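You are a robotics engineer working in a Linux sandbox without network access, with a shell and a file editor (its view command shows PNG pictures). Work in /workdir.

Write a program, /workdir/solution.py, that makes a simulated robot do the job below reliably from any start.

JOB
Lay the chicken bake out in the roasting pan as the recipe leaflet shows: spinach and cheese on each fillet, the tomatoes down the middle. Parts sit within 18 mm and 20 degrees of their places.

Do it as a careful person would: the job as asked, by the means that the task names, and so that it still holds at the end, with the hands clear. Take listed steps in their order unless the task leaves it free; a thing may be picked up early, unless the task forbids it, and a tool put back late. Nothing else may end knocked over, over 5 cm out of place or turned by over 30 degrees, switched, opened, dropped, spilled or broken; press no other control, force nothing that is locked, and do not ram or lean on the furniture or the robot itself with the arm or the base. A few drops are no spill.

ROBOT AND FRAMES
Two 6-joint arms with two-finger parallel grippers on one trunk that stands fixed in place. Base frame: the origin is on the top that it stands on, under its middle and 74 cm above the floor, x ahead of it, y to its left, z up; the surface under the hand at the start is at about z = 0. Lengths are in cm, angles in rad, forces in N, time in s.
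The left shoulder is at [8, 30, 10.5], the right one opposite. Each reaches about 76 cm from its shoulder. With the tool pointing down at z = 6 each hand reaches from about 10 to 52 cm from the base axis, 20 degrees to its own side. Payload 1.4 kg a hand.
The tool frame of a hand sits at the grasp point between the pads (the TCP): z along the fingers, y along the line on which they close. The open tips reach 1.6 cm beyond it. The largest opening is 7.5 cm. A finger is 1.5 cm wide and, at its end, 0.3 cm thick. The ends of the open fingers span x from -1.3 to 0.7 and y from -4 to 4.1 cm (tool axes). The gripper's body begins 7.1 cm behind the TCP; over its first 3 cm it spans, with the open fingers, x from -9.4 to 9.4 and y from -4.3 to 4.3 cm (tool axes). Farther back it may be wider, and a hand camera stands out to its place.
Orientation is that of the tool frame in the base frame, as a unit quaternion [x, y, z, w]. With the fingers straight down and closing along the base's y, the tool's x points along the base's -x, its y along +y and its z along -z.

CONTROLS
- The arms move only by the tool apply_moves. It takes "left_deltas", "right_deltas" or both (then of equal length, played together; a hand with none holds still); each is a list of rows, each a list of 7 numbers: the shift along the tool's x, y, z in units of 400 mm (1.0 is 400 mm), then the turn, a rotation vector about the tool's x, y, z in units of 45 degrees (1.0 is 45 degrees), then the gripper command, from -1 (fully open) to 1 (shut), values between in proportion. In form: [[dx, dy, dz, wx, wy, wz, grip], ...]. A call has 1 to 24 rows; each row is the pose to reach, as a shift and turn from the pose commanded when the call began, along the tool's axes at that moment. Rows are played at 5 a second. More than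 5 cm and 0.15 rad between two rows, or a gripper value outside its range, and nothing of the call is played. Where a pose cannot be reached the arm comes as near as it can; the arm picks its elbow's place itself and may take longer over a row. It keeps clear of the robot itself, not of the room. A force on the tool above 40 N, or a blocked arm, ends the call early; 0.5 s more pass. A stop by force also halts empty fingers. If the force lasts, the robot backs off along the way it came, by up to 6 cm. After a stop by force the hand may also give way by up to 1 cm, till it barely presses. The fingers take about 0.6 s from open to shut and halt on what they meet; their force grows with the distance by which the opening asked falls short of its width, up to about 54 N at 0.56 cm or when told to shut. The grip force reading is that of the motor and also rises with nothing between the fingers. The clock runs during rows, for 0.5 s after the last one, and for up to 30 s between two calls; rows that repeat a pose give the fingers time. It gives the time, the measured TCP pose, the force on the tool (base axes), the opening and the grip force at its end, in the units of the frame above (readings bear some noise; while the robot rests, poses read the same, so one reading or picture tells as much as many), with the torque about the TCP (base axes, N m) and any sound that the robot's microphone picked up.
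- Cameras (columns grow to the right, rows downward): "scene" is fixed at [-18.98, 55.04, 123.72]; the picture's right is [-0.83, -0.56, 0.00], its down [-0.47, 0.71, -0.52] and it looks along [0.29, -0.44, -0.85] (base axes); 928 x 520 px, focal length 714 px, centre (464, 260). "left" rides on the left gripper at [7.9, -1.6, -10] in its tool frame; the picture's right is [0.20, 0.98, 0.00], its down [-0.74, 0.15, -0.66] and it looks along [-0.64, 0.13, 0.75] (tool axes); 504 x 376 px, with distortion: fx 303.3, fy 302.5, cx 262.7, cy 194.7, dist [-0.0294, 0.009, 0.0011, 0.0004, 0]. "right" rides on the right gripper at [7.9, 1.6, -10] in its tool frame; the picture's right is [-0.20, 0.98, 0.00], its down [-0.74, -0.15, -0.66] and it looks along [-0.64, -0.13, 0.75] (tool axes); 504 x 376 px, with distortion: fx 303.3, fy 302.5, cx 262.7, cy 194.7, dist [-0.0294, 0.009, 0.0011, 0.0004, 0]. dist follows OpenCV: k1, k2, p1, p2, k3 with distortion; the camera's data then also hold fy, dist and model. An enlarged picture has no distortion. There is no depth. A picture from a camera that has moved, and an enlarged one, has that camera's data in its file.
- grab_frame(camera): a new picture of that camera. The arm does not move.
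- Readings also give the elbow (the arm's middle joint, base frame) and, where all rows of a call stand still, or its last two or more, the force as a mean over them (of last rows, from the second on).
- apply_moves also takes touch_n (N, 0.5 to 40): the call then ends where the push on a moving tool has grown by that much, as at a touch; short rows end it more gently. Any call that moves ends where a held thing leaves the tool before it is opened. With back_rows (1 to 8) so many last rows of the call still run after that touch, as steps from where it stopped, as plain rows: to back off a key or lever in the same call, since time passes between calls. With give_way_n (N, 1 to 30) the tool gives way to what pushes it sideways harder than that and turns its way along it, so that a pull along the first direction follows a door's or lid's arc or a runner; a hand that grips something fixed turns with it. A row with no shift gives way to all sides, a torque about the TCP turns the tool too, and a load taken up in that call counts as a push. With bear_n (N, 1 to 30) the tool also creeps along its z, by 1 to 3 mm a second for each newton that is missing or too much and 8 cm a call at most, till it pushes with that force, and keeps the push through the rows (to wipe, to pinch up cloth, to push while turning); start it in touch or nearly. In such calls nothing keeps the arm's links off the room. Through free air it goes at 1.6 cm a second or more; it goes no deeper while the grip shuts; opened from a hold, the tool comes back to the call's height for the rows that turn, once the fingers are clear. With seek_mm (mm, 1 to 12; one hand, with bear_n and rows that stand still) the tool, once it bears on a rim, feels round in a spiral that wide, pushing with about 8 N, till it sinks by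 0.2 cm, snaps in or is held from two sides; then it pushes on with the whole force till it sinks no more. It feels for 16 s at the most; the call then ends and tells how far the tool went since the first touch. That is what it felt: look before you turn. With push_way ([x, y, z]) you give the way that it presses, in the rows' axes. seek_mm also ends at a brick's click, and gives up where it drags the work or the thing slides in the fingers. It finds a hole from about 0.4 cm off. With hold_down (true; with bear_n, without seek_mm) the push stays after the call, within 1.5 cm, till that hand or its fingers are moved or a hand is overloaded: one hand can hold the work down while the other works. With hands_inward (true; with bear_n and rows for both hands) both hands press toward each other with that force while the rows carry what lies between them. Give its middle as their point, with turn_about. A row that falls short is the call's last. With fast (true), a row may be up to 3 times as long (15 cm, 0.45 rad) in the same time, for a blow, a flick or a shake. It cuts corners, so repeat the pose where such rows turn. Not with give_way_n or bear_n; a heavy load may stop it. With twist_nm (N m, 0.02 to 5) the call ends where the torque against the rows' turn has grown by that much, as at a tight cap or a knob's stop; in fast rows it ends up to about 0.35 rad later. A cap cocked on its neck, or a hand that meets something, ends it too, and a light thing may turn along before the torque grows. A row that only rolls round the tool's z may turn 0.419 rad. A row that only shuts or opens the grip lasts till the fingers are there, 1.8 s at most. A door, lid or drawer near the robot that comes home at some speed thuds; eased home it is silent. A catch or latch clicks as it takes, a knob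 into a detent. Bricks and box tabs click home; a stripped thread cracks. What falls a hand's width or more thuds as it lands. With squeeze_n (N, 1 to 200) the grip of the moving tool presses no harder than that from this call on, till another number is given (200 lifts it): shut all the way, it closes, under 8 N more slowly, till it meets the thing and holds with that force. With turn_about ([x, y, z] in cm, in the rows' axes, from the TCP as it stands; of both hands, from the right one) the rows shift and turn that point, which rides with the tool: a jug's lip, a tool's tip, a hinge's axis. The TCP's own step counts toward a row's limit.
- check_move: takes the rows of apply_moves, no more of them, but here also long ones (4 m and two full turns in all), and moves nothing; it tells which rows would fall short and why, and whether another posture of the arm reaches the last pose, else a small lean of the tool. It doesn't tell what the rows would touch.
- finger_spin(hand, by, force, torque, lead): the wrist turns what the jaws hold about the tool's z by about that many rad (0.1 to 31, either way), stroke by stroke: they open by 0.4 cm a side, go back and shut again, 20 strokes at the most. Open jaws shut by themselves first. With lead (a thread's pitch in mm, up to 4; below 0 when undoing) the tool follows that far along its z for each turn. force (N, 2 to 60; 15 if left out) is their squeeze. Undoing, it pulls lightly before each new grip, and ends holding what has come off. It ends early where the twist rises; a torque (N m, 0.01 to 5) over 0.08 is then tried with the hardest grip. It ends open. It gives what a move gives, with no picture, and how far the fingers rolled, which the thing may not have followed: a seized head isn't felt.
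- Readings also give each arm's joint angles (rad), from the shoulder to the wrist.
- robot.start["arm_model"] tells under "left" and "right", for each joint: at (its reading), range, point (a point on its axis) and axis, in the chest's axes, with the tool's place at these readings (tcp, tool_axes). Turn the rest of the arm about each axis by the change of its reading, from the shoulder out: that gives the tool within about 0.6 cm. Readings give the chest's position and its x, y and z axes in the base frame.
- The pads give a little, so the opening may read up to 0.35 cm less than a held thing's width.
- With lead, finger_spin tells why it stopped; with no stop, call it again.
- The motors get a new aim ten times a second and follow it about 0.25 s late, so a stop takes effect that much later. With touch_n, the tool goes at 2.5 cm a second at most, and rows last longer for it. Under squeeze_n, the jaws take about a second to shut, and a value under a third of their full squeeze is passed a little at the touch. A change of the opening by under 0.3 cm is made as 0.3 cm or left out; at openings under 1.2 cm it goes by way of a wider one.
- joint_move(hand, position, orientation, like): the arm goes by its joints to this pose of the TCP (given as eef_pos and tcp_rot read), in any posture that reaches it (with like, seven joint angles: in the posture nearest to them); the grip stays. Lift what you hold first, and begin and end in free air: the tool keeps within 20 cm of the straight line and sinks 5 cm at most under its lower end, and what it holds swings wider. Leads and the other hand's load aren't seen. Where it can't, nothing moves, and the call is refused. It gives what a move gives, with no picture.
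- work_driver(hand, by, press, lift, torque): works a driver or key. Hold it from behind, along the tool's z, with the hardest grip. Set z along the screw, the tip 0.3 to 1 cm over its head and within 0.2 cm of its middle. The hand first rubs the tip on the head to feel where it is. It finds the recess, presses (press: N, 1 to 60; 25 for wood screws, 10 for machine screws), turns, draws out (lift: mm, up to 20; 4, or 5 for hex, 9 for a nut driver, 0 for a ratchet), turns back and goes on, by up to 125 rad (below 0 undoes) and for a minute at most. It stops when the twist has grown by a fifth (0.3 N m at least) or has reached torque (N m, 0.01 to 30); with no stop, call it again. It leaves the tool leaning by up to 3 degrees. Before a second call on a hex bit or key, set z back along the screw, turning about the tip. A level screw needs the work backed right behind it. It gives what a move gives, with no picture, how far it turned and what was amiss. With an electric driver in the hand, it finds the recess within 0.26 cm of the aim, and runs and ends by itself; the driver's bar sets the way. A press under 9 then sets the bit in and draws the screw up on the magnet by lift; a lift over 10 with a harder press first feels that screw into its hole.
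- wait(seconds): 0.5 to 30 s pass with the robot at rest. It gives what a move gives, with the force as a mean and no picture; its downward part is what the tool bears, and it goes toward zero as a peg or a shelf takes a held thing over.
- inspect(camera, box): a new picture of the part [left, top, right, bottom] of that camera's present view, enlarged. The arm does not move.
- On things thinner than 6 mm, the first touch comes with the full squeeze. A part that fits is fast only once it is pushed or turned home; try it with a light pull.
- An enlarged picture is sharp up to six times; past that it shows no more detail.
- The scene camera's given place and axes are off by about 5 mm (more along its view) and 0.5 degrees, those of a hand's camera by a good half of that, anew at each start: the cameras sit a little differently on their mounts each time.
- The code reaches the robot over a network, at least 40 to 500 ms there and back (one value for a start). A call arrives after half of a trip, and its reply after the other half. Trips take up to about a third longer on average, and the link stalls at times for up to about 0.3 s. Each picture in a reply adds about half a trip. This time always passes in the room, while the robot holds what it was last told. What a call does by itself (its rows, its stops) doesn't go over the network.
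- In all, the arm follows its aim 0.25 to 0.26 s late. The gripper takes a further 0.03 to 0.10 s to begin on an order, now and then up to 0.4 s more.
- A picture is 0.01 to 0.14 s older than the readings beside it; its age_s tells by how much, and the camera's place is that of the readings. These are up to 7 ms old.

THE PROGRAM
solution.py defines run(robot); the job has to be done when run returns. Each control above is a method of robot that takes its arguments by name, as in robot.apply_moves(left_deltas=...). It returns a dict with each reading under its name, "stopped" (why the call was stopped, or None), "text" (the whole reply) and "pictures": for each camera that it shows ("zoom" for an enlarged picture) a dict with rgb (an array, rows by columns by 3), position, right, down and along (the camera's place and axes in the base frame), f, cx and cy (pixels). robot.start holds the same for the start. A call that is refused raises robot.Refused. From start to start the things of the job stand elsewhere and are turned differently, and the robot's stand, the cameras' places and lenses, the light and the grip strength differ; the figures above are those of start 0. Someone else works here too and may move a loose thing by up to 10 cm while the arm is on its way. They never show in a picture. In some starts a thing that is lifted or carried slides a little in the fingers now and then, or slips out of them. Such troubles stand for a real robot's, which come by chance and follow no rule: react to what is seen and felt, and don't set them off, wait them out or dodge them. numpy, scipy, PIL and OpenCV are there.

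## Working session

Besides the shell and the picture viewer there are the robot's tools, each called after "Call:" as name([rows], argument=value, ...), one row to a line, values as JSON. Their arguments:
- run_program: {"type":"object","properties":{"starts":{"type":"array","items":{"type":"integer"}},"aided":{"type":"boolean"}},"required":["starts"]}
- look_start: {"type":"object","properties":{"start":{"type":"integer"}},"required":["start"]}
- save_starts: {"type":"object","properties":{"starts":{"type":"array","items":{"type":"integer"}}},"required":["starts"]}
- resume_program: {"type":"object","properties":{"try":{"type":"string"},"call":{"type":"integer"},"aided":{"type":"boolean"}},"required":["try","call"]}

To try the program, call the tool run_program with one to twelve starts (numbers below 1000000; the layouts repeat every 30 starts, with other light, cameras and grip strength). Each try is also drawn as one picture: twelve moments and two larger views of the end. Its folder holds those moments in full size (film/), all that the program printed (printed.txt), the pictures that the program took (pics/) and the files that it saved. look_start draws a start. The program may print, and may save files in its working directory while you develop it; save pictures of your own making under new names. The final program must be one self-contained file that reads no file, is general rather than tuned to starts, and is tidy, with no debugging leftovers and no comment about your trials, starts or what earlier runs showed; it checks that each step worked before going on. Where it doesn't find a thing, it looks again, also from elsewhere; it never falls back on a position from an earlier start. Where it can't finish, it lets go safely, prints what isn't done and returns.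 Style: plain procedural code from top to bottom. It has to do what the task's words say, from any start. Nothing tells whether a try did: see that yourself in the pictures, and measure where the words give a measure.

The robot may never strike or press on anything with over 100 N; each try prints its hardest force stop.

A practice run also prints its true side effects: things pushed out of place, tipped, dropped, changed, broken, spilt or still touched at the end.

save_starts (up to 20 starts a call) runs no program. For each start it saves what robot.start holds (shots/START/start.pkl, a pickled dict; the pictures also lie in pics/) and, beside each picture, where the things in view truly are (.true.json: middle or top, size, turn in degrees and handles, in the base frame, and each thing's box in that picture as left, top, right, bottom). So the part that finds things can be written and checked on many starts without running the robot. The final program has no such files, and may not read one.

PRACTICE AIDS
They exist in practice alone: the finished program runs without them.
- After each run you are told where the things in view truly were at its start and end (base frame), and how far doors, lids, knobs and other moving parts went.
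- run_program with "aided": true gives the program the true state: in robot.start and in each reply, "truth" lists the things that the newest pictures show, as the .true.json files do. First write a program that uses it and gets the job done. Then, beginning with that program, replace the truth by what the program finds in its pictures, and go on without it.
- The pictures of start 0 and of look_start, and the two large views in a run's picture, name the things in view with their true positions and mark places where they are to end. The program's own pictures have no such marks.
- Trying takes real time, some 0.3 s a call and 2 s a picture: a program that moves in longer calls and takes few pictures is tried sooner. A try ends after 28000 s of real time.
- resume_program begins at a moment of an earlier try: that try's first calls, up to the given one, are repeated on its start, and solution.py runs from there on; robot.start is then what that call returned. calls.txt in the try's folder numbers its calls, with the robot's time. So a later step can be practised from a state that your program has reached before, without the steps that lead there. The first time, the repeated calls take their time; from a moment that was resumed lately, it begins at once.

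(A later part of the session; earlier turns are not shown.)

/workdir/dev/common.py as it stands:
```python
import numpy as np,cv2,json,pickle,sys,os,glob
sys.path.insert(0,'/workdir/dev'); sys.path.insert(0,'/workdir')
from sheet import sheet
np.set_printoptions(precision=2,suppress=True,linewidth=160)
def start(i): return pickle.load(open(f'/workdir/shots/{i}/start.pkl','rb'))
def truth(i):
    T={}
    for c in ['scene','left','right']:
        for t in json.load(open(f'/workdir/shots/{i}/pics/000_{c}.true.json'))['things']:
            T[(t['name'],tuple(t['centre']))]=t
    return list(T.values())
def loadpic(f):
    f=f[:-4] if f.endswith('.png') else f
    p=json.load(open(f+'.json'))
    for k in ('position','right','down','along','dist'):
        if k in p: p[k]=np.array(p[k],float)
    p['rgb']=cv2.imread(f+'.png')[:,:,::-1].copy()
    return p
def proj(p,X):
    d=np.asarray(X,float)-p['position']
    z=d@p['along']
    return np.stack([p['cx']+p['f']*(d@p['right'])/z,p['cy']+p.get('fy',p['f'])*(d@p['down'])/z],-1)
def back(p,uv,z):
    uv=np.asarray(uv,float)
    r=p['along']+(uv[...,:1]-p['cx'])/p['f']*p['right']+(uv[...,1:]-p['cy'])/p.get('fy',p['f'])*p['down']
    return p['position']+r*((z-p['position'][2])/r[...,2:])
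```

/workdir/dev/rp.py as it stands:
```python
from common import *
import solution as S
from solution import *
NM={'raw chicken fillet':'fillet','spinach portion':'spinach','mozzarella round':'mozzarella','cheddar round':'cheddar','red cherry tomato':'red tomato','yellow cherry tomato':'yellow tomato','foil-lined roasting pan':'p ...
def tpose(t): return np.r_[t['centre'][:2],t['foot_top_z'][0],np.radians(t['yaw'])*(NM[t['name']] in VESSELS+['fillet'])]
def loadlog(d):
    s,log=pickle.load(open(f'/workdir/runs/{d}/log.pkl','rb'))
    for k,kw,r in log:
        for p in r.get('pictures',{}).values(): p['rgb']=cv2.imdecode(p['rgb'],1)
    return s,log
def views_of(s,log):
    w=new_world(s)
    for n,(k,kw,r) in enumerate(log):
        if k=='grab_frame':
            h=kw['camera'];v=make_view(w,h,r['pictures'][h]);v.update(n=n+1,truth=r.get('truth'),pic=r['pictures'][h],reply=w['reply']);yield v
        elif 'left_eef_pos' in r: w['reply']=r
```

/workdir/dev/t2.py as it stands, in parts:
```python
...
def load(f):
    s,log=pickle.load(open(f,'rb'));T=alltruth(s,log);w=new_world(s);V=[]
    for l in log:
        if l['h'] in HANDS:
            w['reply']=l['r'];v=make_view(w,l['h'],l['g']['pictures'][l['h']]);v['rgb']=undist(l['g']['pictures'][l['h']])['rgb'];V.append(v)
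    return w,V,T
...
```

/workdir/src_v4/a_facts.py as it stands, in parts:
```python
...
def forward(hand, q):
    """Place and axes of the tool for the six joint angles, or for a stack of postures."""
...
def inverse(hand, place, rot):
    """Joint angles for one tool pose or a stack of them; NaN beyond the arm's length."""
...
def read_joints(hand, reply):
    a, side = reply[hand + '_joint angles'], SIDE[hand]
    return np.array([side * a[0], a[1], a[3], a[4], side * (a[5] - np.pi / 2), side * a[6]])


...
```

View /workdir/runs/016_start14/film.png

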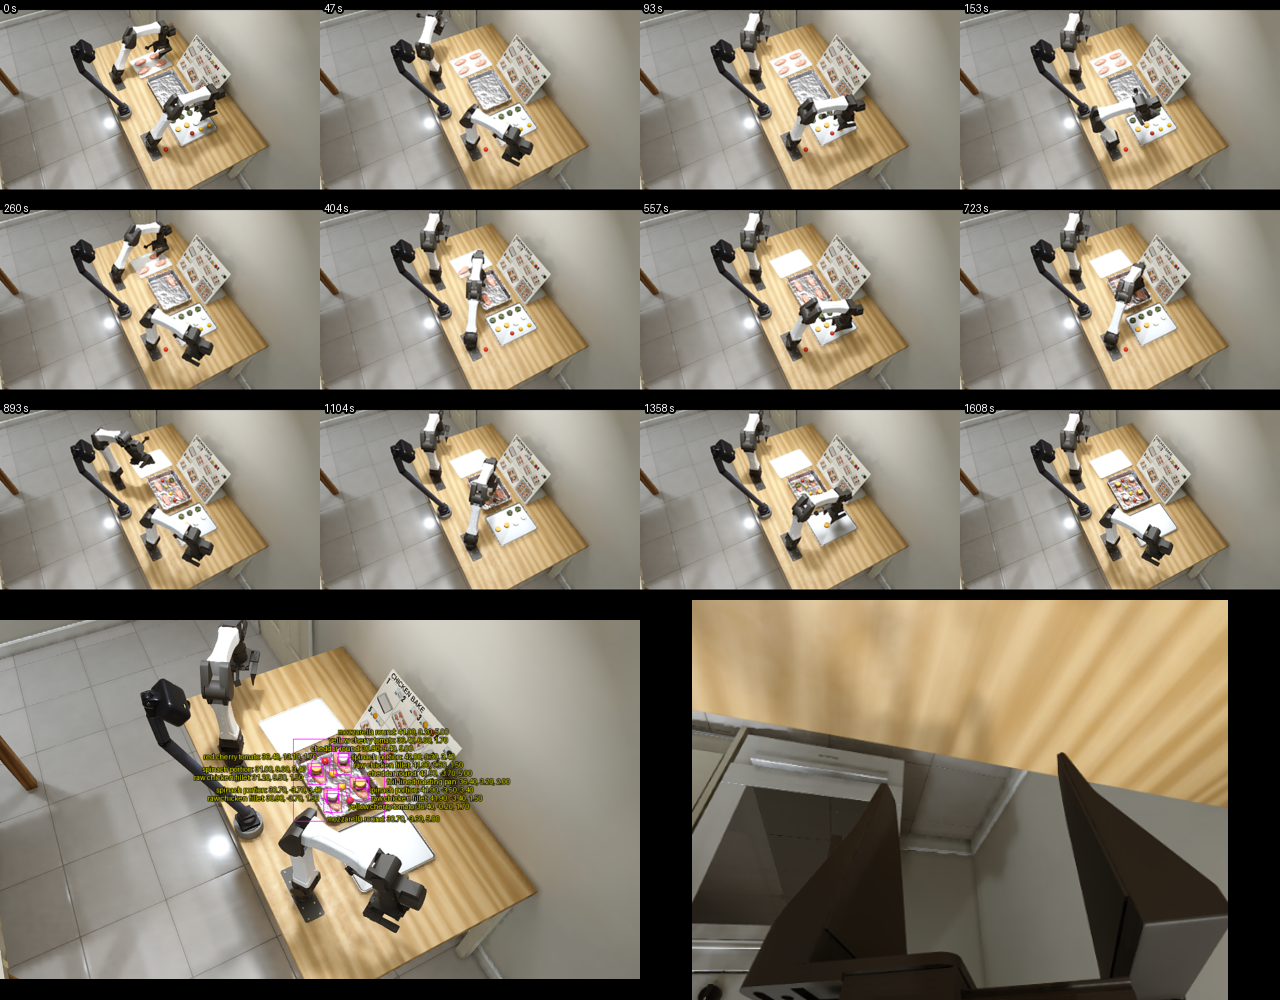

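```bash
cd /workdir && sed -n '7,22p;62,70p' runs/016_start14/trace.txt | cut -c1-240; echo; sed -n '32,40p' runs/016_start4/trace.txt | cut -c1-240; cat dev/moves.py
```

```text
LEG call 197 t 246.8 fillet [42.96 38.6   0.42 -0.02] -> [30.96 -3.18  0.4  -1.58] left tilt 0 cant 0 rise 0.3 ('fillet', (6.5, -5.5))
  lower True calls 3 miss [-0.09  0.1   0.15] aim dz -0.29 force [-0.4, 0.2, 1.5] gap 7.2 q [ 0.2   0.6   1.46  1.05 -0.01  0.2 ] self 15.3
  pick True gap 4.67 seen 1 err [0.1 0.1 0. ] -0
  lower False calls 4 miss [-0.24  0.34  0.83] aim dz -1.19 force [-3.1, 1.4, 18.8] gap 4.8 q [-1.01  0.75  1.21  1.14 -0.02  0.57] self 16.5
  BAULK call 231 left [30.94 -3.18  2.3 ] self 16.3
  !! call 233 apply_moves stopped in row 6 (left hand): the held thing left the tool; the commanded pose is now the measured one ['stopped in row 6 (left hand): the held thing left the tool; the commanded pose is now the measured one']
  LOOK call 237 gone [] new [('fillet', array([30.97, -3.63,  0.43,  4.7 ]), '[0.1 0.1 0. ] -1')] stale False []
  put [11.99 41.78  0.02  1.56] seen 1 known False err [-0.5  9.1  0. ] 172
LEG call 237 t 296.4 fillet [43.49 29.65  0.38  3.26] -> [34.04  6.77  0.4   2.35] left tilt 0 cant 0 rise 0.3 RELAY
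  ADRIFT call 239 left
  lower True calls 3 miss [-0.08  0.14  0.11] aim dz -0.29 force [-2.4, 0.6, 1.6] gap 7.2 q [-0.    0.58  1.48  1.04 -0.01 -0.15] self 15.8
  pick True gap 4.52 seen 1 err [ 0.1  0.1 -0. ] -0
  lower True calls 3 miss [ 0.05 -0.12  0.08] aim dz -0.21 force [-0.7, 0.9, 0.9] gap 4.8 q [-0.72  0.55  1.52  1.04 -0.03  0.07] self 15.0
  LOOK call 285 gone [('fillet', array([34.04,  6.77,  0.4 ,  2.35]), '[ 2.  -2.1  0. ] 3')] new [('fillet', array([32.22,  8.84,  0.41,  2.3 ]), '[ 0.2 -0.1  0. ] 1')] stale False []
  put [0. 0. 0. 0.] seen 0 known False err [ 2.  -2.1  0. ] 3
LEG call 285 t 352.0 fillet [32.22  8.84  0.41  2.3 ] -> [31.06  9.8   0.4  -1.58] right tilt 10 cant 0 rise 0.3 ('fillet', (-6.5, -5.5))
LEG call 685 t 854.7 spinach [ 40.64 -20.31   0.38  -0.  ] -> [30.93 -3.44  2.69 -1.58] right tilt 0 cant 0 rise 0.3 ('spinach', (6.5, -5.5))
  LOOK call 690 gone [('yellow tomato', array([ 47.29, -34.68,   0.38,  -0.  ]), '[ 10.9 -34.5  -0. ]')] new [] stale True []
  pick False gap 7.5 seen 1 err [ 0. -0. -0.]
SURVEY call 838 n 16 pan 36.5 3.3 0.0 -90 (14/0); fille 36.4 33.8 -0.1 -87 (11/0); toppi 37.3 -27.5 -0.1 -90 (15/0); spina 33.9 -20.3 0.4 (10/0); spina 40.7 -20.3 0.4 (10/0); spina 47.3 -20.3 0.4 (7/0); mozza 40.1 -29.1 0.4 (8/0); mozza 47.
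LEG call 838 t 1031.7 spinach [ 33.93 -20.31   0.38  -0.  ] -> [30.96 -3.41  2.69 -1.58] right tilt 0 cant 0 rise 0.3 ('spinach', (6.5, -5.5))
  lower True calls 10 miss [0.22 0.08 0.01] aim dz -0.13 force [1.8, 0.7, -1.1] gap 5.9 q [ 0.35  0.29  1.9   0.91  0.03 -0.04] self 11.9
  pick True gap 3.92 seen 1 err [ 0. -0. -0.]
  lower True calls 3 miss [-0.03  0.09 -0.  ] aim dz -0.59 force [0.2, -0.9, 1.0] gap 4.3 q [0.83 0.54 1.46 1.11 0.02 0.02] self 14.5
  put [-0.17 -0.2  -0.04  0.  ] seen 1 known True err [0.1 0.1 0.1]

LEG call 438 t 559.2 yellow tomato [ 40.75 -24.67   0.39   0.  ] -> [36.71 17.34  0.4  -1.49] right tilt -15 cant 0 rise 0.3 ('yellow tomato', (-3.3, 0))
  lower True calls 3 miss [-0.07  0.09 -0.02] aim dz -0.28 force [-2.3, -0.9, -0.2] gap 5.3 q [ 0.17  0.69  1.37  1.23  0.01 -0.05] self 10.8
  pick True gap 2.62 seen 1 err [ 0.2  0.  -0. ]
  !! call 471 apply_moves stopped in row 7 (right hand): the force on the tool passed its limit at 40 N (the readings are from after the stop); the commanded pose is now the measured one ['stopped in row 7 (right hand): the force on the too
  BAULK call 474 right [36.84 17.13  2.63] self 22.1
  ADRIFT call 478 right
  lower True calls 7 miss [-0.01 -0.01 -0.08] aim dz 0.01 force [1.2, 4.9, 4.4] gap 2.9 q [ 1.19  1.08  0.6   1.2   0.24 -1.98] self 13.6
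  put [-0.07  0.29 -0.   -0.  ] seen 1 known True err [ 0.1  0.  -0. ]
LEG call 509 t 658.3 yellow tomato [ 47.43 -24.69   0.37   0.  ] -> [37.2  10.76  0.4  -1.49] right tilt 0 cant 0 rise 0.3 ('yellow tomato', (3.3, 0))
from rp import *
s,log=pickle.load(open(f'/workdir/runs/{sys.argv[1]}/log.pkl','rb'));a,b=int(sys.argv[2]),int(sys.argv[3]);name=sys.argv[4]
for n,(k,kw,r) in enumerate(log):
    if a<=n+1<=b:
        h=kw.get('camera') or ('left' if 'left_deltas' in kw else 'right' if 'right_deltas' in kw else h)
        print(n+1,k[:5],r.get('time_s'),r.get(h+'_eef_pos'),r.get(h+'_finger_gap'),r.get(h+'_wrist_force'),[t['centre'] for t in r.get('truth',[]) if name in t['name']])
```

```bash
cd /workdir/dev && cat > calls.py <<'E'
from rp import *
s,log=pickle.load(open(f'/workdir/runs/{sys.argv[1]}/log.pkl','rb'));a,b=int(sys.argv[2]),int(sys.argv[3]);h=sys.argv[4];nm=sys.argv[5] if len(sys.argv)>5 else None
A=forward(h,read_joints(h,s))
for n,(k,kw,r) in enumerate(log[:b],1):
    if k=='apply_moves' and h+'_deltas' in kw:
        row=np.array(kw[h+'_deltas'][-1]);p,R=A;A=(p+R@row[:3]*40,R@Rotation.from_rotvec(row[3:6]*np.pi/4).as_matrix())
        if r['stopped']:A=forward(h,read_joints(h,r))
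    if k=='joint_move' and kw['hand']==h:A=(np.array(kw['position']),Rotation.from_quat(kw['orientation']).as_matrix())
    if n<a or k=='check_move': continue
    t=''
    if nm and r.get('truth'):
        c=[x for x in r['truth'] if nm in x['name']]
        if c and h+'_eef_pos' in r: x=min(c,key=lambda x:np.linalg.norm(np.array(x['centre'])-r[h+'_eef_pos']));t=f"{x['centre']} {x['foot_top_z']} {x['yaw']}"
    if h+'_eef_pos' not in r: print(n,k);continue
    print(n,k[:5],len(kw.get(h+'_deltas',[])),'t',r['time_s'],'pos',np.array(r[h+'_eef_pos']),'aim-',A[0]-r[h+'_eef_pos'],'F',r[h+'_wrist_force'],'gap',r[h+'_finger_gap'],'q2 %.2f'%read_joints(h,r)[2],t,'STOP' if r['stopped'] else '')
E
python calls.py 016_start14 205 237 left fillet; python calls.py 016_start4 455 478 right yellow
```

```text
205 apply 3 t 257.8 pos [42.72 38.71  7.99] aim- [0.19 0.07 0.08] F [5.8, 1.4, 0.2] gap 7.08 q2 1.27 [42.9, 38.5, 1.5] [0.4, 2.6] -1.0 
207 apply 5 t 259.7 pos [42.82 38.81  5.39] aim- [ 0.07 -0.03 -0.21] F [0.5, 0.0, 1.6] gap 7.08 q2 1.36 [42.9, 38.5, 1.5] [0.4, 2.6] -1.0 
208 wait 0 t 260.8 pos [42.85 38.8   5.31] aim- [ 0.04 -0.02 -0.13] F [1.6, -0.9, 1.0] gap 7.08 q2 1.37 [42.9, 38.5, 1.5] [0.4, 2.6] -1.0 
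209 wait 0 t 261.9 pos [42.84 38.8   5.3 ] aim- [ 0.05 -0.02 -0.12] F [0.3, -0.2, 1.4] gap 7.08 q2 1.37 [42.9, 38.5, 1.5] [0.4, 2.6] -1.0 
210 grab_frame
212 apply 10 t 265.5 pos [42.83 38.85  2.4 ] aim- [ 0.14 -0.12 -0.27] F [-0.3, -0.9, 1.2] gap 7.08 q2 1.46 [42.9, 38.5, 1.5] [0.4, 2.6] -1.0 
213 wait 0 t 266.6 pos [42.83 38.85  2.39] aim- [ 0.14 -0.12 -0.26] F [-0.4, 0.2, 1.5] gap 7.08 q2 1.46 [42.9, 38.5, 1.5] [0.4, 2.6] -1.0 
215 apply 8 t 270.6 pos [42.8  38.77  2.11] aim- [ 0.17 -0.04  0.02] F [-1.5, 0.0, -0.2] gap 4.67 q2 1.46 [42.9, 38.6, 1.5] [0.4, 2.6] -1.0 
217 apply 8 t 272.9 pos [43.08 38.79  7.69] aim- [-0.09 -0.05  0.37] F [0.8, 0.4, -3.4] gap 4.67 q2 1.28 [43.3, 38.7, 7.0] [5.9, 8.2] -1.0 
219 apply 21 t 278.1 pos [30.46 -4.29  8.38] aim- [ 0.15  0.18 -0.1 ] F [-3.6, 5.5, -2.5] gap 4.67 q2 0.99 [30.9, -3.7, 7.6] [6.5, 8.8] -89.0 
220 wait 0 t 279.2 pos [30.47 -4.29  8.39] aim- [ 0.14  0.18 -0.11] F [-3.2, 5.9, -3.1] gap 4.67 q2 0.99 [30.9, -3.7, 7.6] [6.5, 8.8] -89.0 
221 grab_frame
223 apply 3 t 281.5 pos [30.19 -4.08  8.06] aim- [ 0.24 -0.01 -0.  ] F [-2.6, 3.8, -1.9] gap 4.67 q2 1.01 [30.6, -3.4, 7.3] [6.1, 8.4] -89.0 
225 apply 7 t 284.2 pos [30.13 -3.83  3.95] aim- [ 0.29 -0.24 -0.31] F [3.9, -4.8, 7.8] gap 4.12 q2 1.18 [30.5, -3.4, 1.5] [0.4, 2.6] -92.0 
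226 wait 0 t 285.3 pos [30.14 -3.83  3.95] aim- [ 0.28 -0.24 -0.31] F [2.5, -4.6, 6.9] gap 4.12 q2 1.18 [30.5, -3.4, 1.5] [0.4, 2.6] -92.0 
227 grab_frame
229 apply 8 t 288.6 pos [30.22 -3.72  3.33] aim- [ 0.5  -0.58 -1.31] F [-2.0, -2.0, 20.7] gap 4.58 q2 1.20 [30.6, -3.4, 1.5] [0.4, 2.6] -91.0 
230 wait 0 t 289.7 pos [30.26 -3.72  3.26] aim- [ 0.46 -0.58 -1.24] F [-4.2, 1.8, 18.2] gap 4.67 q2 1.20 [30.6, -3.4, 1.5] [0.4, 2.6] -91.0 
231 wait 0 t 290.8 pos [30.27 -3.71  3.25] aim- [ 0.45 -0.59 -1.23] F [-3.1, 1.4, 18.8] gap 4.67 q2 1.20 [30.6, -3.4, 1.5] [0.4, 2.6] -91.0 
233 apply 9 t 293.2 pos [30.76 -4.47  6.38] aim- [-0.    0.02  0.01] F [0.5, -0.3, 1.4] gap 2.98 q2 1.06 [30.9, -3.7, 1.5] [0.4, 2.6] -90.0 STOP
234 wait 0 t 294.4 pos [30.8  -4.47  6.41] aim- [-0.04  0.02 -0.02] F [-0.7, 0.6, -0.6] gap 1.18 q2 1.06 [30.9, -3.7, 1.5] [0.4, 2.6] -90.0 
236 apply 4 t 296.4 pos [30.8  -4.47  6.41] aim- [-0.04  0.02 -0.02] F [-1.0, 0.1, -0.4] gap 5.83 q2 1.06 [30.9, -3.7, 1.5] [0.4, 2.6] -90.0 
237 grab_frame
455 wait 0 t 584.2 pos [ 40.67 -24.07   1.95] aim- [ 0.17 -0.16 -0.31] F [-2.3, -0.9, -0.2] gap 5.28 q2 1.38 [40.6, -24.7, 1.7] [0.4, 3.0] -90.0 
457 apply 8 t 588.5 pos [ 40.74 -24.15   1.85] aim- [ 0.1  -0.08 -0.21] F [-1.8, -1.3, 0.7] gap 2.62 q2 1.38 [40.6, -24.7, 1.7] [0.4, 3.0] -90.0 
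459 apply 8 t 590.9 pos [ 41.01 -24.05   7.34] aim- [-0.1  -0.16  0.2 ] F [3.4, 1.1, -0.3] gap 2.62 q2 1.24 [40.9, -24.7, 6.9] [5.6, 8.3] -90.0 
461 apply 19 t 595.8 pos [44.99 -5.17  8.04] aim- [-0.07 -0.27 -0.21] F [-0.5, -0.4, 1.0] gap 2.62 q2 0.84 [45.4, -7.3, 6.8] [5.3, 8.2] -7.0 
463 apply 19 t 600.4 pos [33.03 19.68  9.35] aim- [0.14 0.03 0.02] F [1.4, 3.4, 0.1] gap 2.62 q2 0.45 [34.8, 16.8, 6.5] [5.2, 7.9] 77.0 
464 wait 0 t 601.5 pos [33.04 19.66  9.33] aim- [0.13 0.05 0.04] F [1.4, 4.0, 1.0] gap 2.62 q2 0.45 [34.9, 16.8, 6.5] [5.2, 7.8] 77.0 
465 grab_frame
467 apply 19 t 607.4 pos [33.35 15.34  7.07] aim- [-0.49 -0.84  0.06] F [1.4, 5.3, -1.4] gap 2.62 q2 0.41 [34.4, 12.4, 4.7] [2.8, 6.6] -1.0 
469 apply 19 t 612.2 pos [31.67 17.15  7.31] aim- [-0.75 -1.13 -0.01] F [2.1, 5.2, -0.7] gap 2.62 q2 0.43 [32.5, 14.5, 5.2] [3.2, 7.1] -80.0 
471 apply 19 t 614.6 pos [32.74 18.79  6.38] aim- [-0.04 -0.02 -0.04] F [-2.1, -3.6, -6.4] gap 2.62 q2 0.40 [33.1, 15.5, 3.5] [1.6, 5.5] -93.0 STOP
472 wait 0 t 615.8 pos [32.65 18.65  7.06] aim- [ 0.05  0.12 -0.72] F [4.0, 5.3, 0.5] gap 2.62 q2 0.51 [33.4, 15.8, 4.3] [2.3, 6.3] -92.0 
473 wait 0 t 617.0 pos [32.64 18.64  7.03] aim- [ 0.06  0.13 -0.69] F [2.9, 4.0, 0.9] gap 2.62 q2 0.51 [33.4, 15.8, 4.1] [2.2, 6.1] -92.0 
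474 grab_frame
476 apply 6 t 619.9 pos [32.64 18.45 10.76] aim- [ 0.01  0.23 -0.44] F [4.6, 6.8, 1.7] gap 2.62 q2 0.52 [33.4, 15.9, 7.6] [5.6, 9.6] -93.0 
478 apply 5 t 622.0 pos [32.46 18.29 13.53] aim- [ 0.14  0.32 -0.54] F [4.4, 6.9, 1.7] gap 2.62 q2 0.56 [33.4, 15.9, 10.3] [8.2, 12.3] -93.0 
```

```bash
cd /workdir/dev && python calls.py 016_start14 256 284 left fillet | cut -c1-150; grep SURVEY ../runs/016_start4/trace.txt | head -1 | rev | cut -c1-130 | rev; cat > d2.py <<'E'
from rp import *
s,log=pickle.load(open('/workdir/runs/016_start4/log.pkl','rb'));h='right'
A=forward(h,read_joints(h,s))
for n,(k,kw,r) in enumerate(log[:471],1):
    if k=='apply_moves' and h+'_deltas' in kw:
        rows=np.array(kw[h+'_deltas']);p,R=A;P=p+rows[:,:3]*40@R.T;Q=R@Rotation.from_rotvec(rows[:,3:6]*np.pi/4).as_matrix();A=(P[-1],Q[-1])
        if n>=463:
            q=inverse(h,P,Q);print(n,'read',read_joints(h,r),r['text'][:0])
            for i in range(0,len(q),3): print('   ',i,P[i],q[i])
E
python d2.py
```

```text
257 apply 11 t 320.6 pos [43.38 29.59  2.37] aim- [ 0.13 -0.16 -0.28] F [-0.6, 0.7, 2.5] gap 7.21 q2 1.48 [40.3, 29.7, 1.5] [0.4, 2.6] -173.0 
258 wait 0 t 321.7 pos [43.38 29.6   2.35] aim- [ 0.13 -0.17 -0.26] F [-2.4, 0.6, 1.6] gap 7.21 q2 1.48 [40.3, 29.7, 1.5] [0.4, 2.6] -173.0 
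260 apply 8 t 325.9 pos [43.41 29.53  2.1 ] aim- [ 0.1  -0.1  -0.01] F [2.6, 0.0, 0.0] gap 4.52 q2 1.49 [40.3, 29.4, 1.5] [0.4, 2.6] -176.0 
262 apply 9 t 328.5 pos [43.66 29.55  7.73] aim- [-0.13 -0.12  0.37] F [2.4, -0.3, -2.9] gap 4.52 q2 1.31 [40.6, 29.4, 7.1] [5.9, 8.2] -176.0 
264 apply 13 t 332.2 pos [33.6   5.79  8.04] aim- [0.14 0.21 0.26] F [-0.3, 0.4, -2.2] gap 4.52 q2 1.35 [31.8, 8.7, 7.3] [6.2, 8.4] 132.0 
265 wait 0 t 333.3 pos [33.66  5.77  8.09] aim- [0.08 0.23 0.21] F [-1.9, 1.8, -2.4] gap 4.52 q2 1.34 [31.8, 8.7, 7.4] [6.2, 8.5] 131.0 
266 grab_frame
268 apply 3 t 335.7 pos [33.81  5.84  8.1 ] aim- [-0.    0.29  0.05] F [2.4, -1.9, 1.0] gap 4.52 q2 1.34 [31.9, 8.7, 7.4] [6.2, 8.5] 131.0 
270 apply 7 t 337.9 pos [33.6   6.02  3.94] aim- [ 0.19  0.12 -0.21] F [-0.8, -0.1, 1.5] gap 4.52 q2 1.49 [31.7, 8.9, 3.3] [2.1, 4.4] 131.0 
271 wait 0 t 339.0 pos [33.62  6.    3.92] aim- [ 0.17  0.14 -0.19] F [-1.5, 0.7, 1.6] gap 4.52 q2 1.49 [31.7, 8.9, 3.3] [2.1, 4.4] 131.0 
272 grab_frame
274 apply 7 t 342.1 pos [33.92  6.1   2.6 ] aim- [ 0.14  0.21 -0.22] F [-0.2, 0.9, 1.1] gap 4.52 q2 1.51 [32.0, 8.9, 1.9] [0.8, 3.1] 131.0 
275 wait 0 t 343.2 pos [33.93  6.1   2.58] aim- [ 0.13  0.21 -0.2 ] F [-0.7, 0.9, 0.9] gap 4.52 q2 1.51 [32.0, 8.9, 1.9] [0.8, 3.1] 131.0 
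277 apply 4 t 345.1 pos [33.87  6.24  2.5 ] aim- [ 0.19  0.07 -0.12] F [0.5, -1.1, 0.8] gap 7.22 q2 1.51 [32.0, 8.9, 1.5] [0.4, 2.6] 131.0 
279 apply 8 t 347.5 pos [33.99  6.13  7.8 ] aim- [0.08 0.16 0.38] F [0.8, -1.2, -2.3] gap 7.22 q2 1.35 [32.0, 8.9, 1.5] [0.4, 2.6] 131.0 
281 apply 3 t 349.1 pos [33.89  6.13  8.18] aim- [0.01 0.06 0.17] F [-2.3, 3.0, -1.7] gap 7.22 q2 1.34 [32.0, 8.9, 1.5] [0.4, 2.6] 131.0 
283 apply 4 t 350.8 pos [33.87  6.19  8.19] aim- [0.03 0.   0.16] F [3.9, -3.9, 1.2] gap 7.5 q2 1.34 [32.0, 8.9, 1.5] [0.4, 2.6] 131.0 
284 wait 0 t 352.0 pos [33.87  6.19  8.19] aim- [0.03 0.   0.16] F [3.5, -3.6, 1.4] gap 7.5 q2 1.34 [32.0, 8.9, 1.5] [0.4, 2.6] 131.0 
463 read [ 1.22  1.06  0.45  1.39  0.24 -1.94] 
    0 [44.91 -5.24  7.84] [ 0.69  0.84  0.84  1.4   0.13 -1.  ]
    3 [44.63 -2.66  7.95] [ 0.75  0.86  0.8   1.39  0.14 -1.1 ]
    6 [43.58  2.22  8.2 ] [ 0.85  0.91  0.73  1.39  0.16 -1.28]
    9 [41.3   8.24  8.56] [ 0.97  0.96  0.63  1.39  0.19 -1.51]
    12 [37.95 14.    8.94] [ 1.09  1.01  0.54  1.39  0.22 -1.72]
    15 [34.66 18.14  9.25] [ 1.18  1.05  0.48  1.39  0.24 -1.89]
    18 [33.17 19.71  9.37] [ 1.21  1.06  0.45  1.39  0.25 -1.95]
467 read [ 1.11  1.08  0.41  1.35  0.09 -0.67] 
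    0 [33.2  19.65  9.35] [ 1.21  1.06  0.45  1.39  0.25 -1.94]
    3 [33.5  18.91  9.15] [ 1.2   1.06  0.45  1.39  0.23 -1.8 ]
    6 [33.8  17.61  8.71] [ 1.18  1.06  0.44  1.39  0.2  -1.55]
    9 [33.8  16.24  8.14] [ 1.16  1.07  0.43  1.39  0.16 -1.25]
    12 [33.46 15.2   7.6 ] [ 1.13  1.07  0.43  1.39  0.12 -0.96]
    15 [33.05 14.65  7.25] [ 1.11  1.07  0.42  1.39  0.09 -0.74]
    18 [32.86 14.5   7.13] [ 1.11  1.07  0.42  1.39  0.08 -0.66]
469 read [ 1.    1.07  0.43  1.31 -0.07  0.63] 
    0 [32.84 14.48  7.12] [ 1.1   1.07  0.42  1.39  0.08 -0.65]
    3 [32.53 14.32  6.95] [ 1.09  1.07  0.42  1.39  0.06 -0.51]
    6 [31.95 14.24  6.76] [ 1.07  1.08  0.41  1.39  0.03 -0.26]
    9 [31.34 14.53  6.72] [ 1.05  1.08  0.41  1.39 -0.01  0.04]
    12 [30.97 15.13  6.9 ] [ 1.02  1.08  0.4   1.39 -0.04  0.33]
    15 [30.89 15.75  7.16] [ 1.01  1.08  0.39  1.39 -0.07  0.55]
    18 [30.92 16.02  7.3 ] [ 1.    1.08  0.39  1.39 -0.08  0.64]
471 read [ 0.98  1.11  0.4   1.26 -0.1   0.82] 
    0 [30.92 16.05  7.32] [ 1.    1.08  0.39  1.39 -0.09  0.65]
    3 [31.05 16.5   7.56] [ 0.99  1.09  0.39  1.39 -0.1   0.79]
    6 [31.51 17.34  8.08] [ 0.96  1.09  0.38  1.39 -0.13  1.04]
    9 [32.5  18.28  8.79] [ 0.94  1.09  0.38  1.39 -0.17  1.34]
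    12 [33.85 19.01  9.49] [ 0.92  1.09  0.37  1.39 -0.21  1.63]
    15 [35.11 19.38  9.98] [ 0.9   1.09  0.37  1.39 -0.24  1.85]
    18 [35.65 19.48 10.16] [ 0.89  1.1   0.36  1.39 -0.25  1.94]bash: rev: command not found
bash: rev: command not found
```

```bash
cd /workdir/dev && cat sheet.py; grep SURVEY ../runs/016_start4/trace.txt | head -1 | python -c "import sys;print(sys.stdin.read()[-130:])"; cat > d3.py <<'E'
from rp import *
s,log=loadlog('016_start14');ims=[];last=None;seen={}
for n,(k,kw,r) in enumerate(log,1):
    if k=='grab_frame':
        h=kw['camera'];g=last[h+'_finger_gap']
        if n in (221,227,266,272): ims.append(r['pictures'][h]['rgb'])
        elif last[h+'_grasp_force']>2 and g<4.3 and n>300:
            key=round(g*2);seen[key]=seen.get(key,0)+1
            if seen[key] in (2,7) or (key==7 and seen[key]==4): ims.append(r['pictures'][h]['rgb'])
    elif 'left_eef_pos' in r: last=r
ims=[i[60:376,60:440] for i in ims[:12]];ims+=[ims[0]*0]*(12-len(ims))
cv2.imwrite('o.png',np.vstack([np.hstack(ims[i:i+4]) for i in (0,4,8)])[...,::-1])
E
python d3.py
```

```text
import cv2,numpy as np,sys
def sheet(files,out,cols=2,scale=1.0,labels=None):
    ims=[]
    for i,f in enumerate(files):
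        im=cv2.imread(f) if isinstance(f,str) else f.copy()
        if scale!=1: im=cv2.resize(im,None,fx=scale,fy=scale,interpolation=cv2.INTER_AREA if scale<1 else cv2.INTER_CUBIC)
        if labels: cv2.putText(im,str(labels[i]),(5,20),0,0.6,(0,255,255),2)
        ims.append(im)
    h=max(i.shape[0] for i in ims);w=max(i.shape[1] for i in ims)
    rows=(len(ims)+cols-1)//cols
    S=np.zeros((rows*h,cols*w,3),np.uint8)
    for k,im in enumerate(ims):
        S[k//cols*h:k//cols*h+im.shape[0],k%cols*w:k%cols*w+im.shape[1]]=im
    cv2.imwrite(out,S)
/0); chedd 13.7 -17.7 0.0 (6/0) leaflet [53.75 14.5   0.    0.  ] [ 0.3 -0.1 -0.5 -2.4  1.9  1.2] [ 0.8  0.2 -0.8  7.5  0.2  1.2]
```

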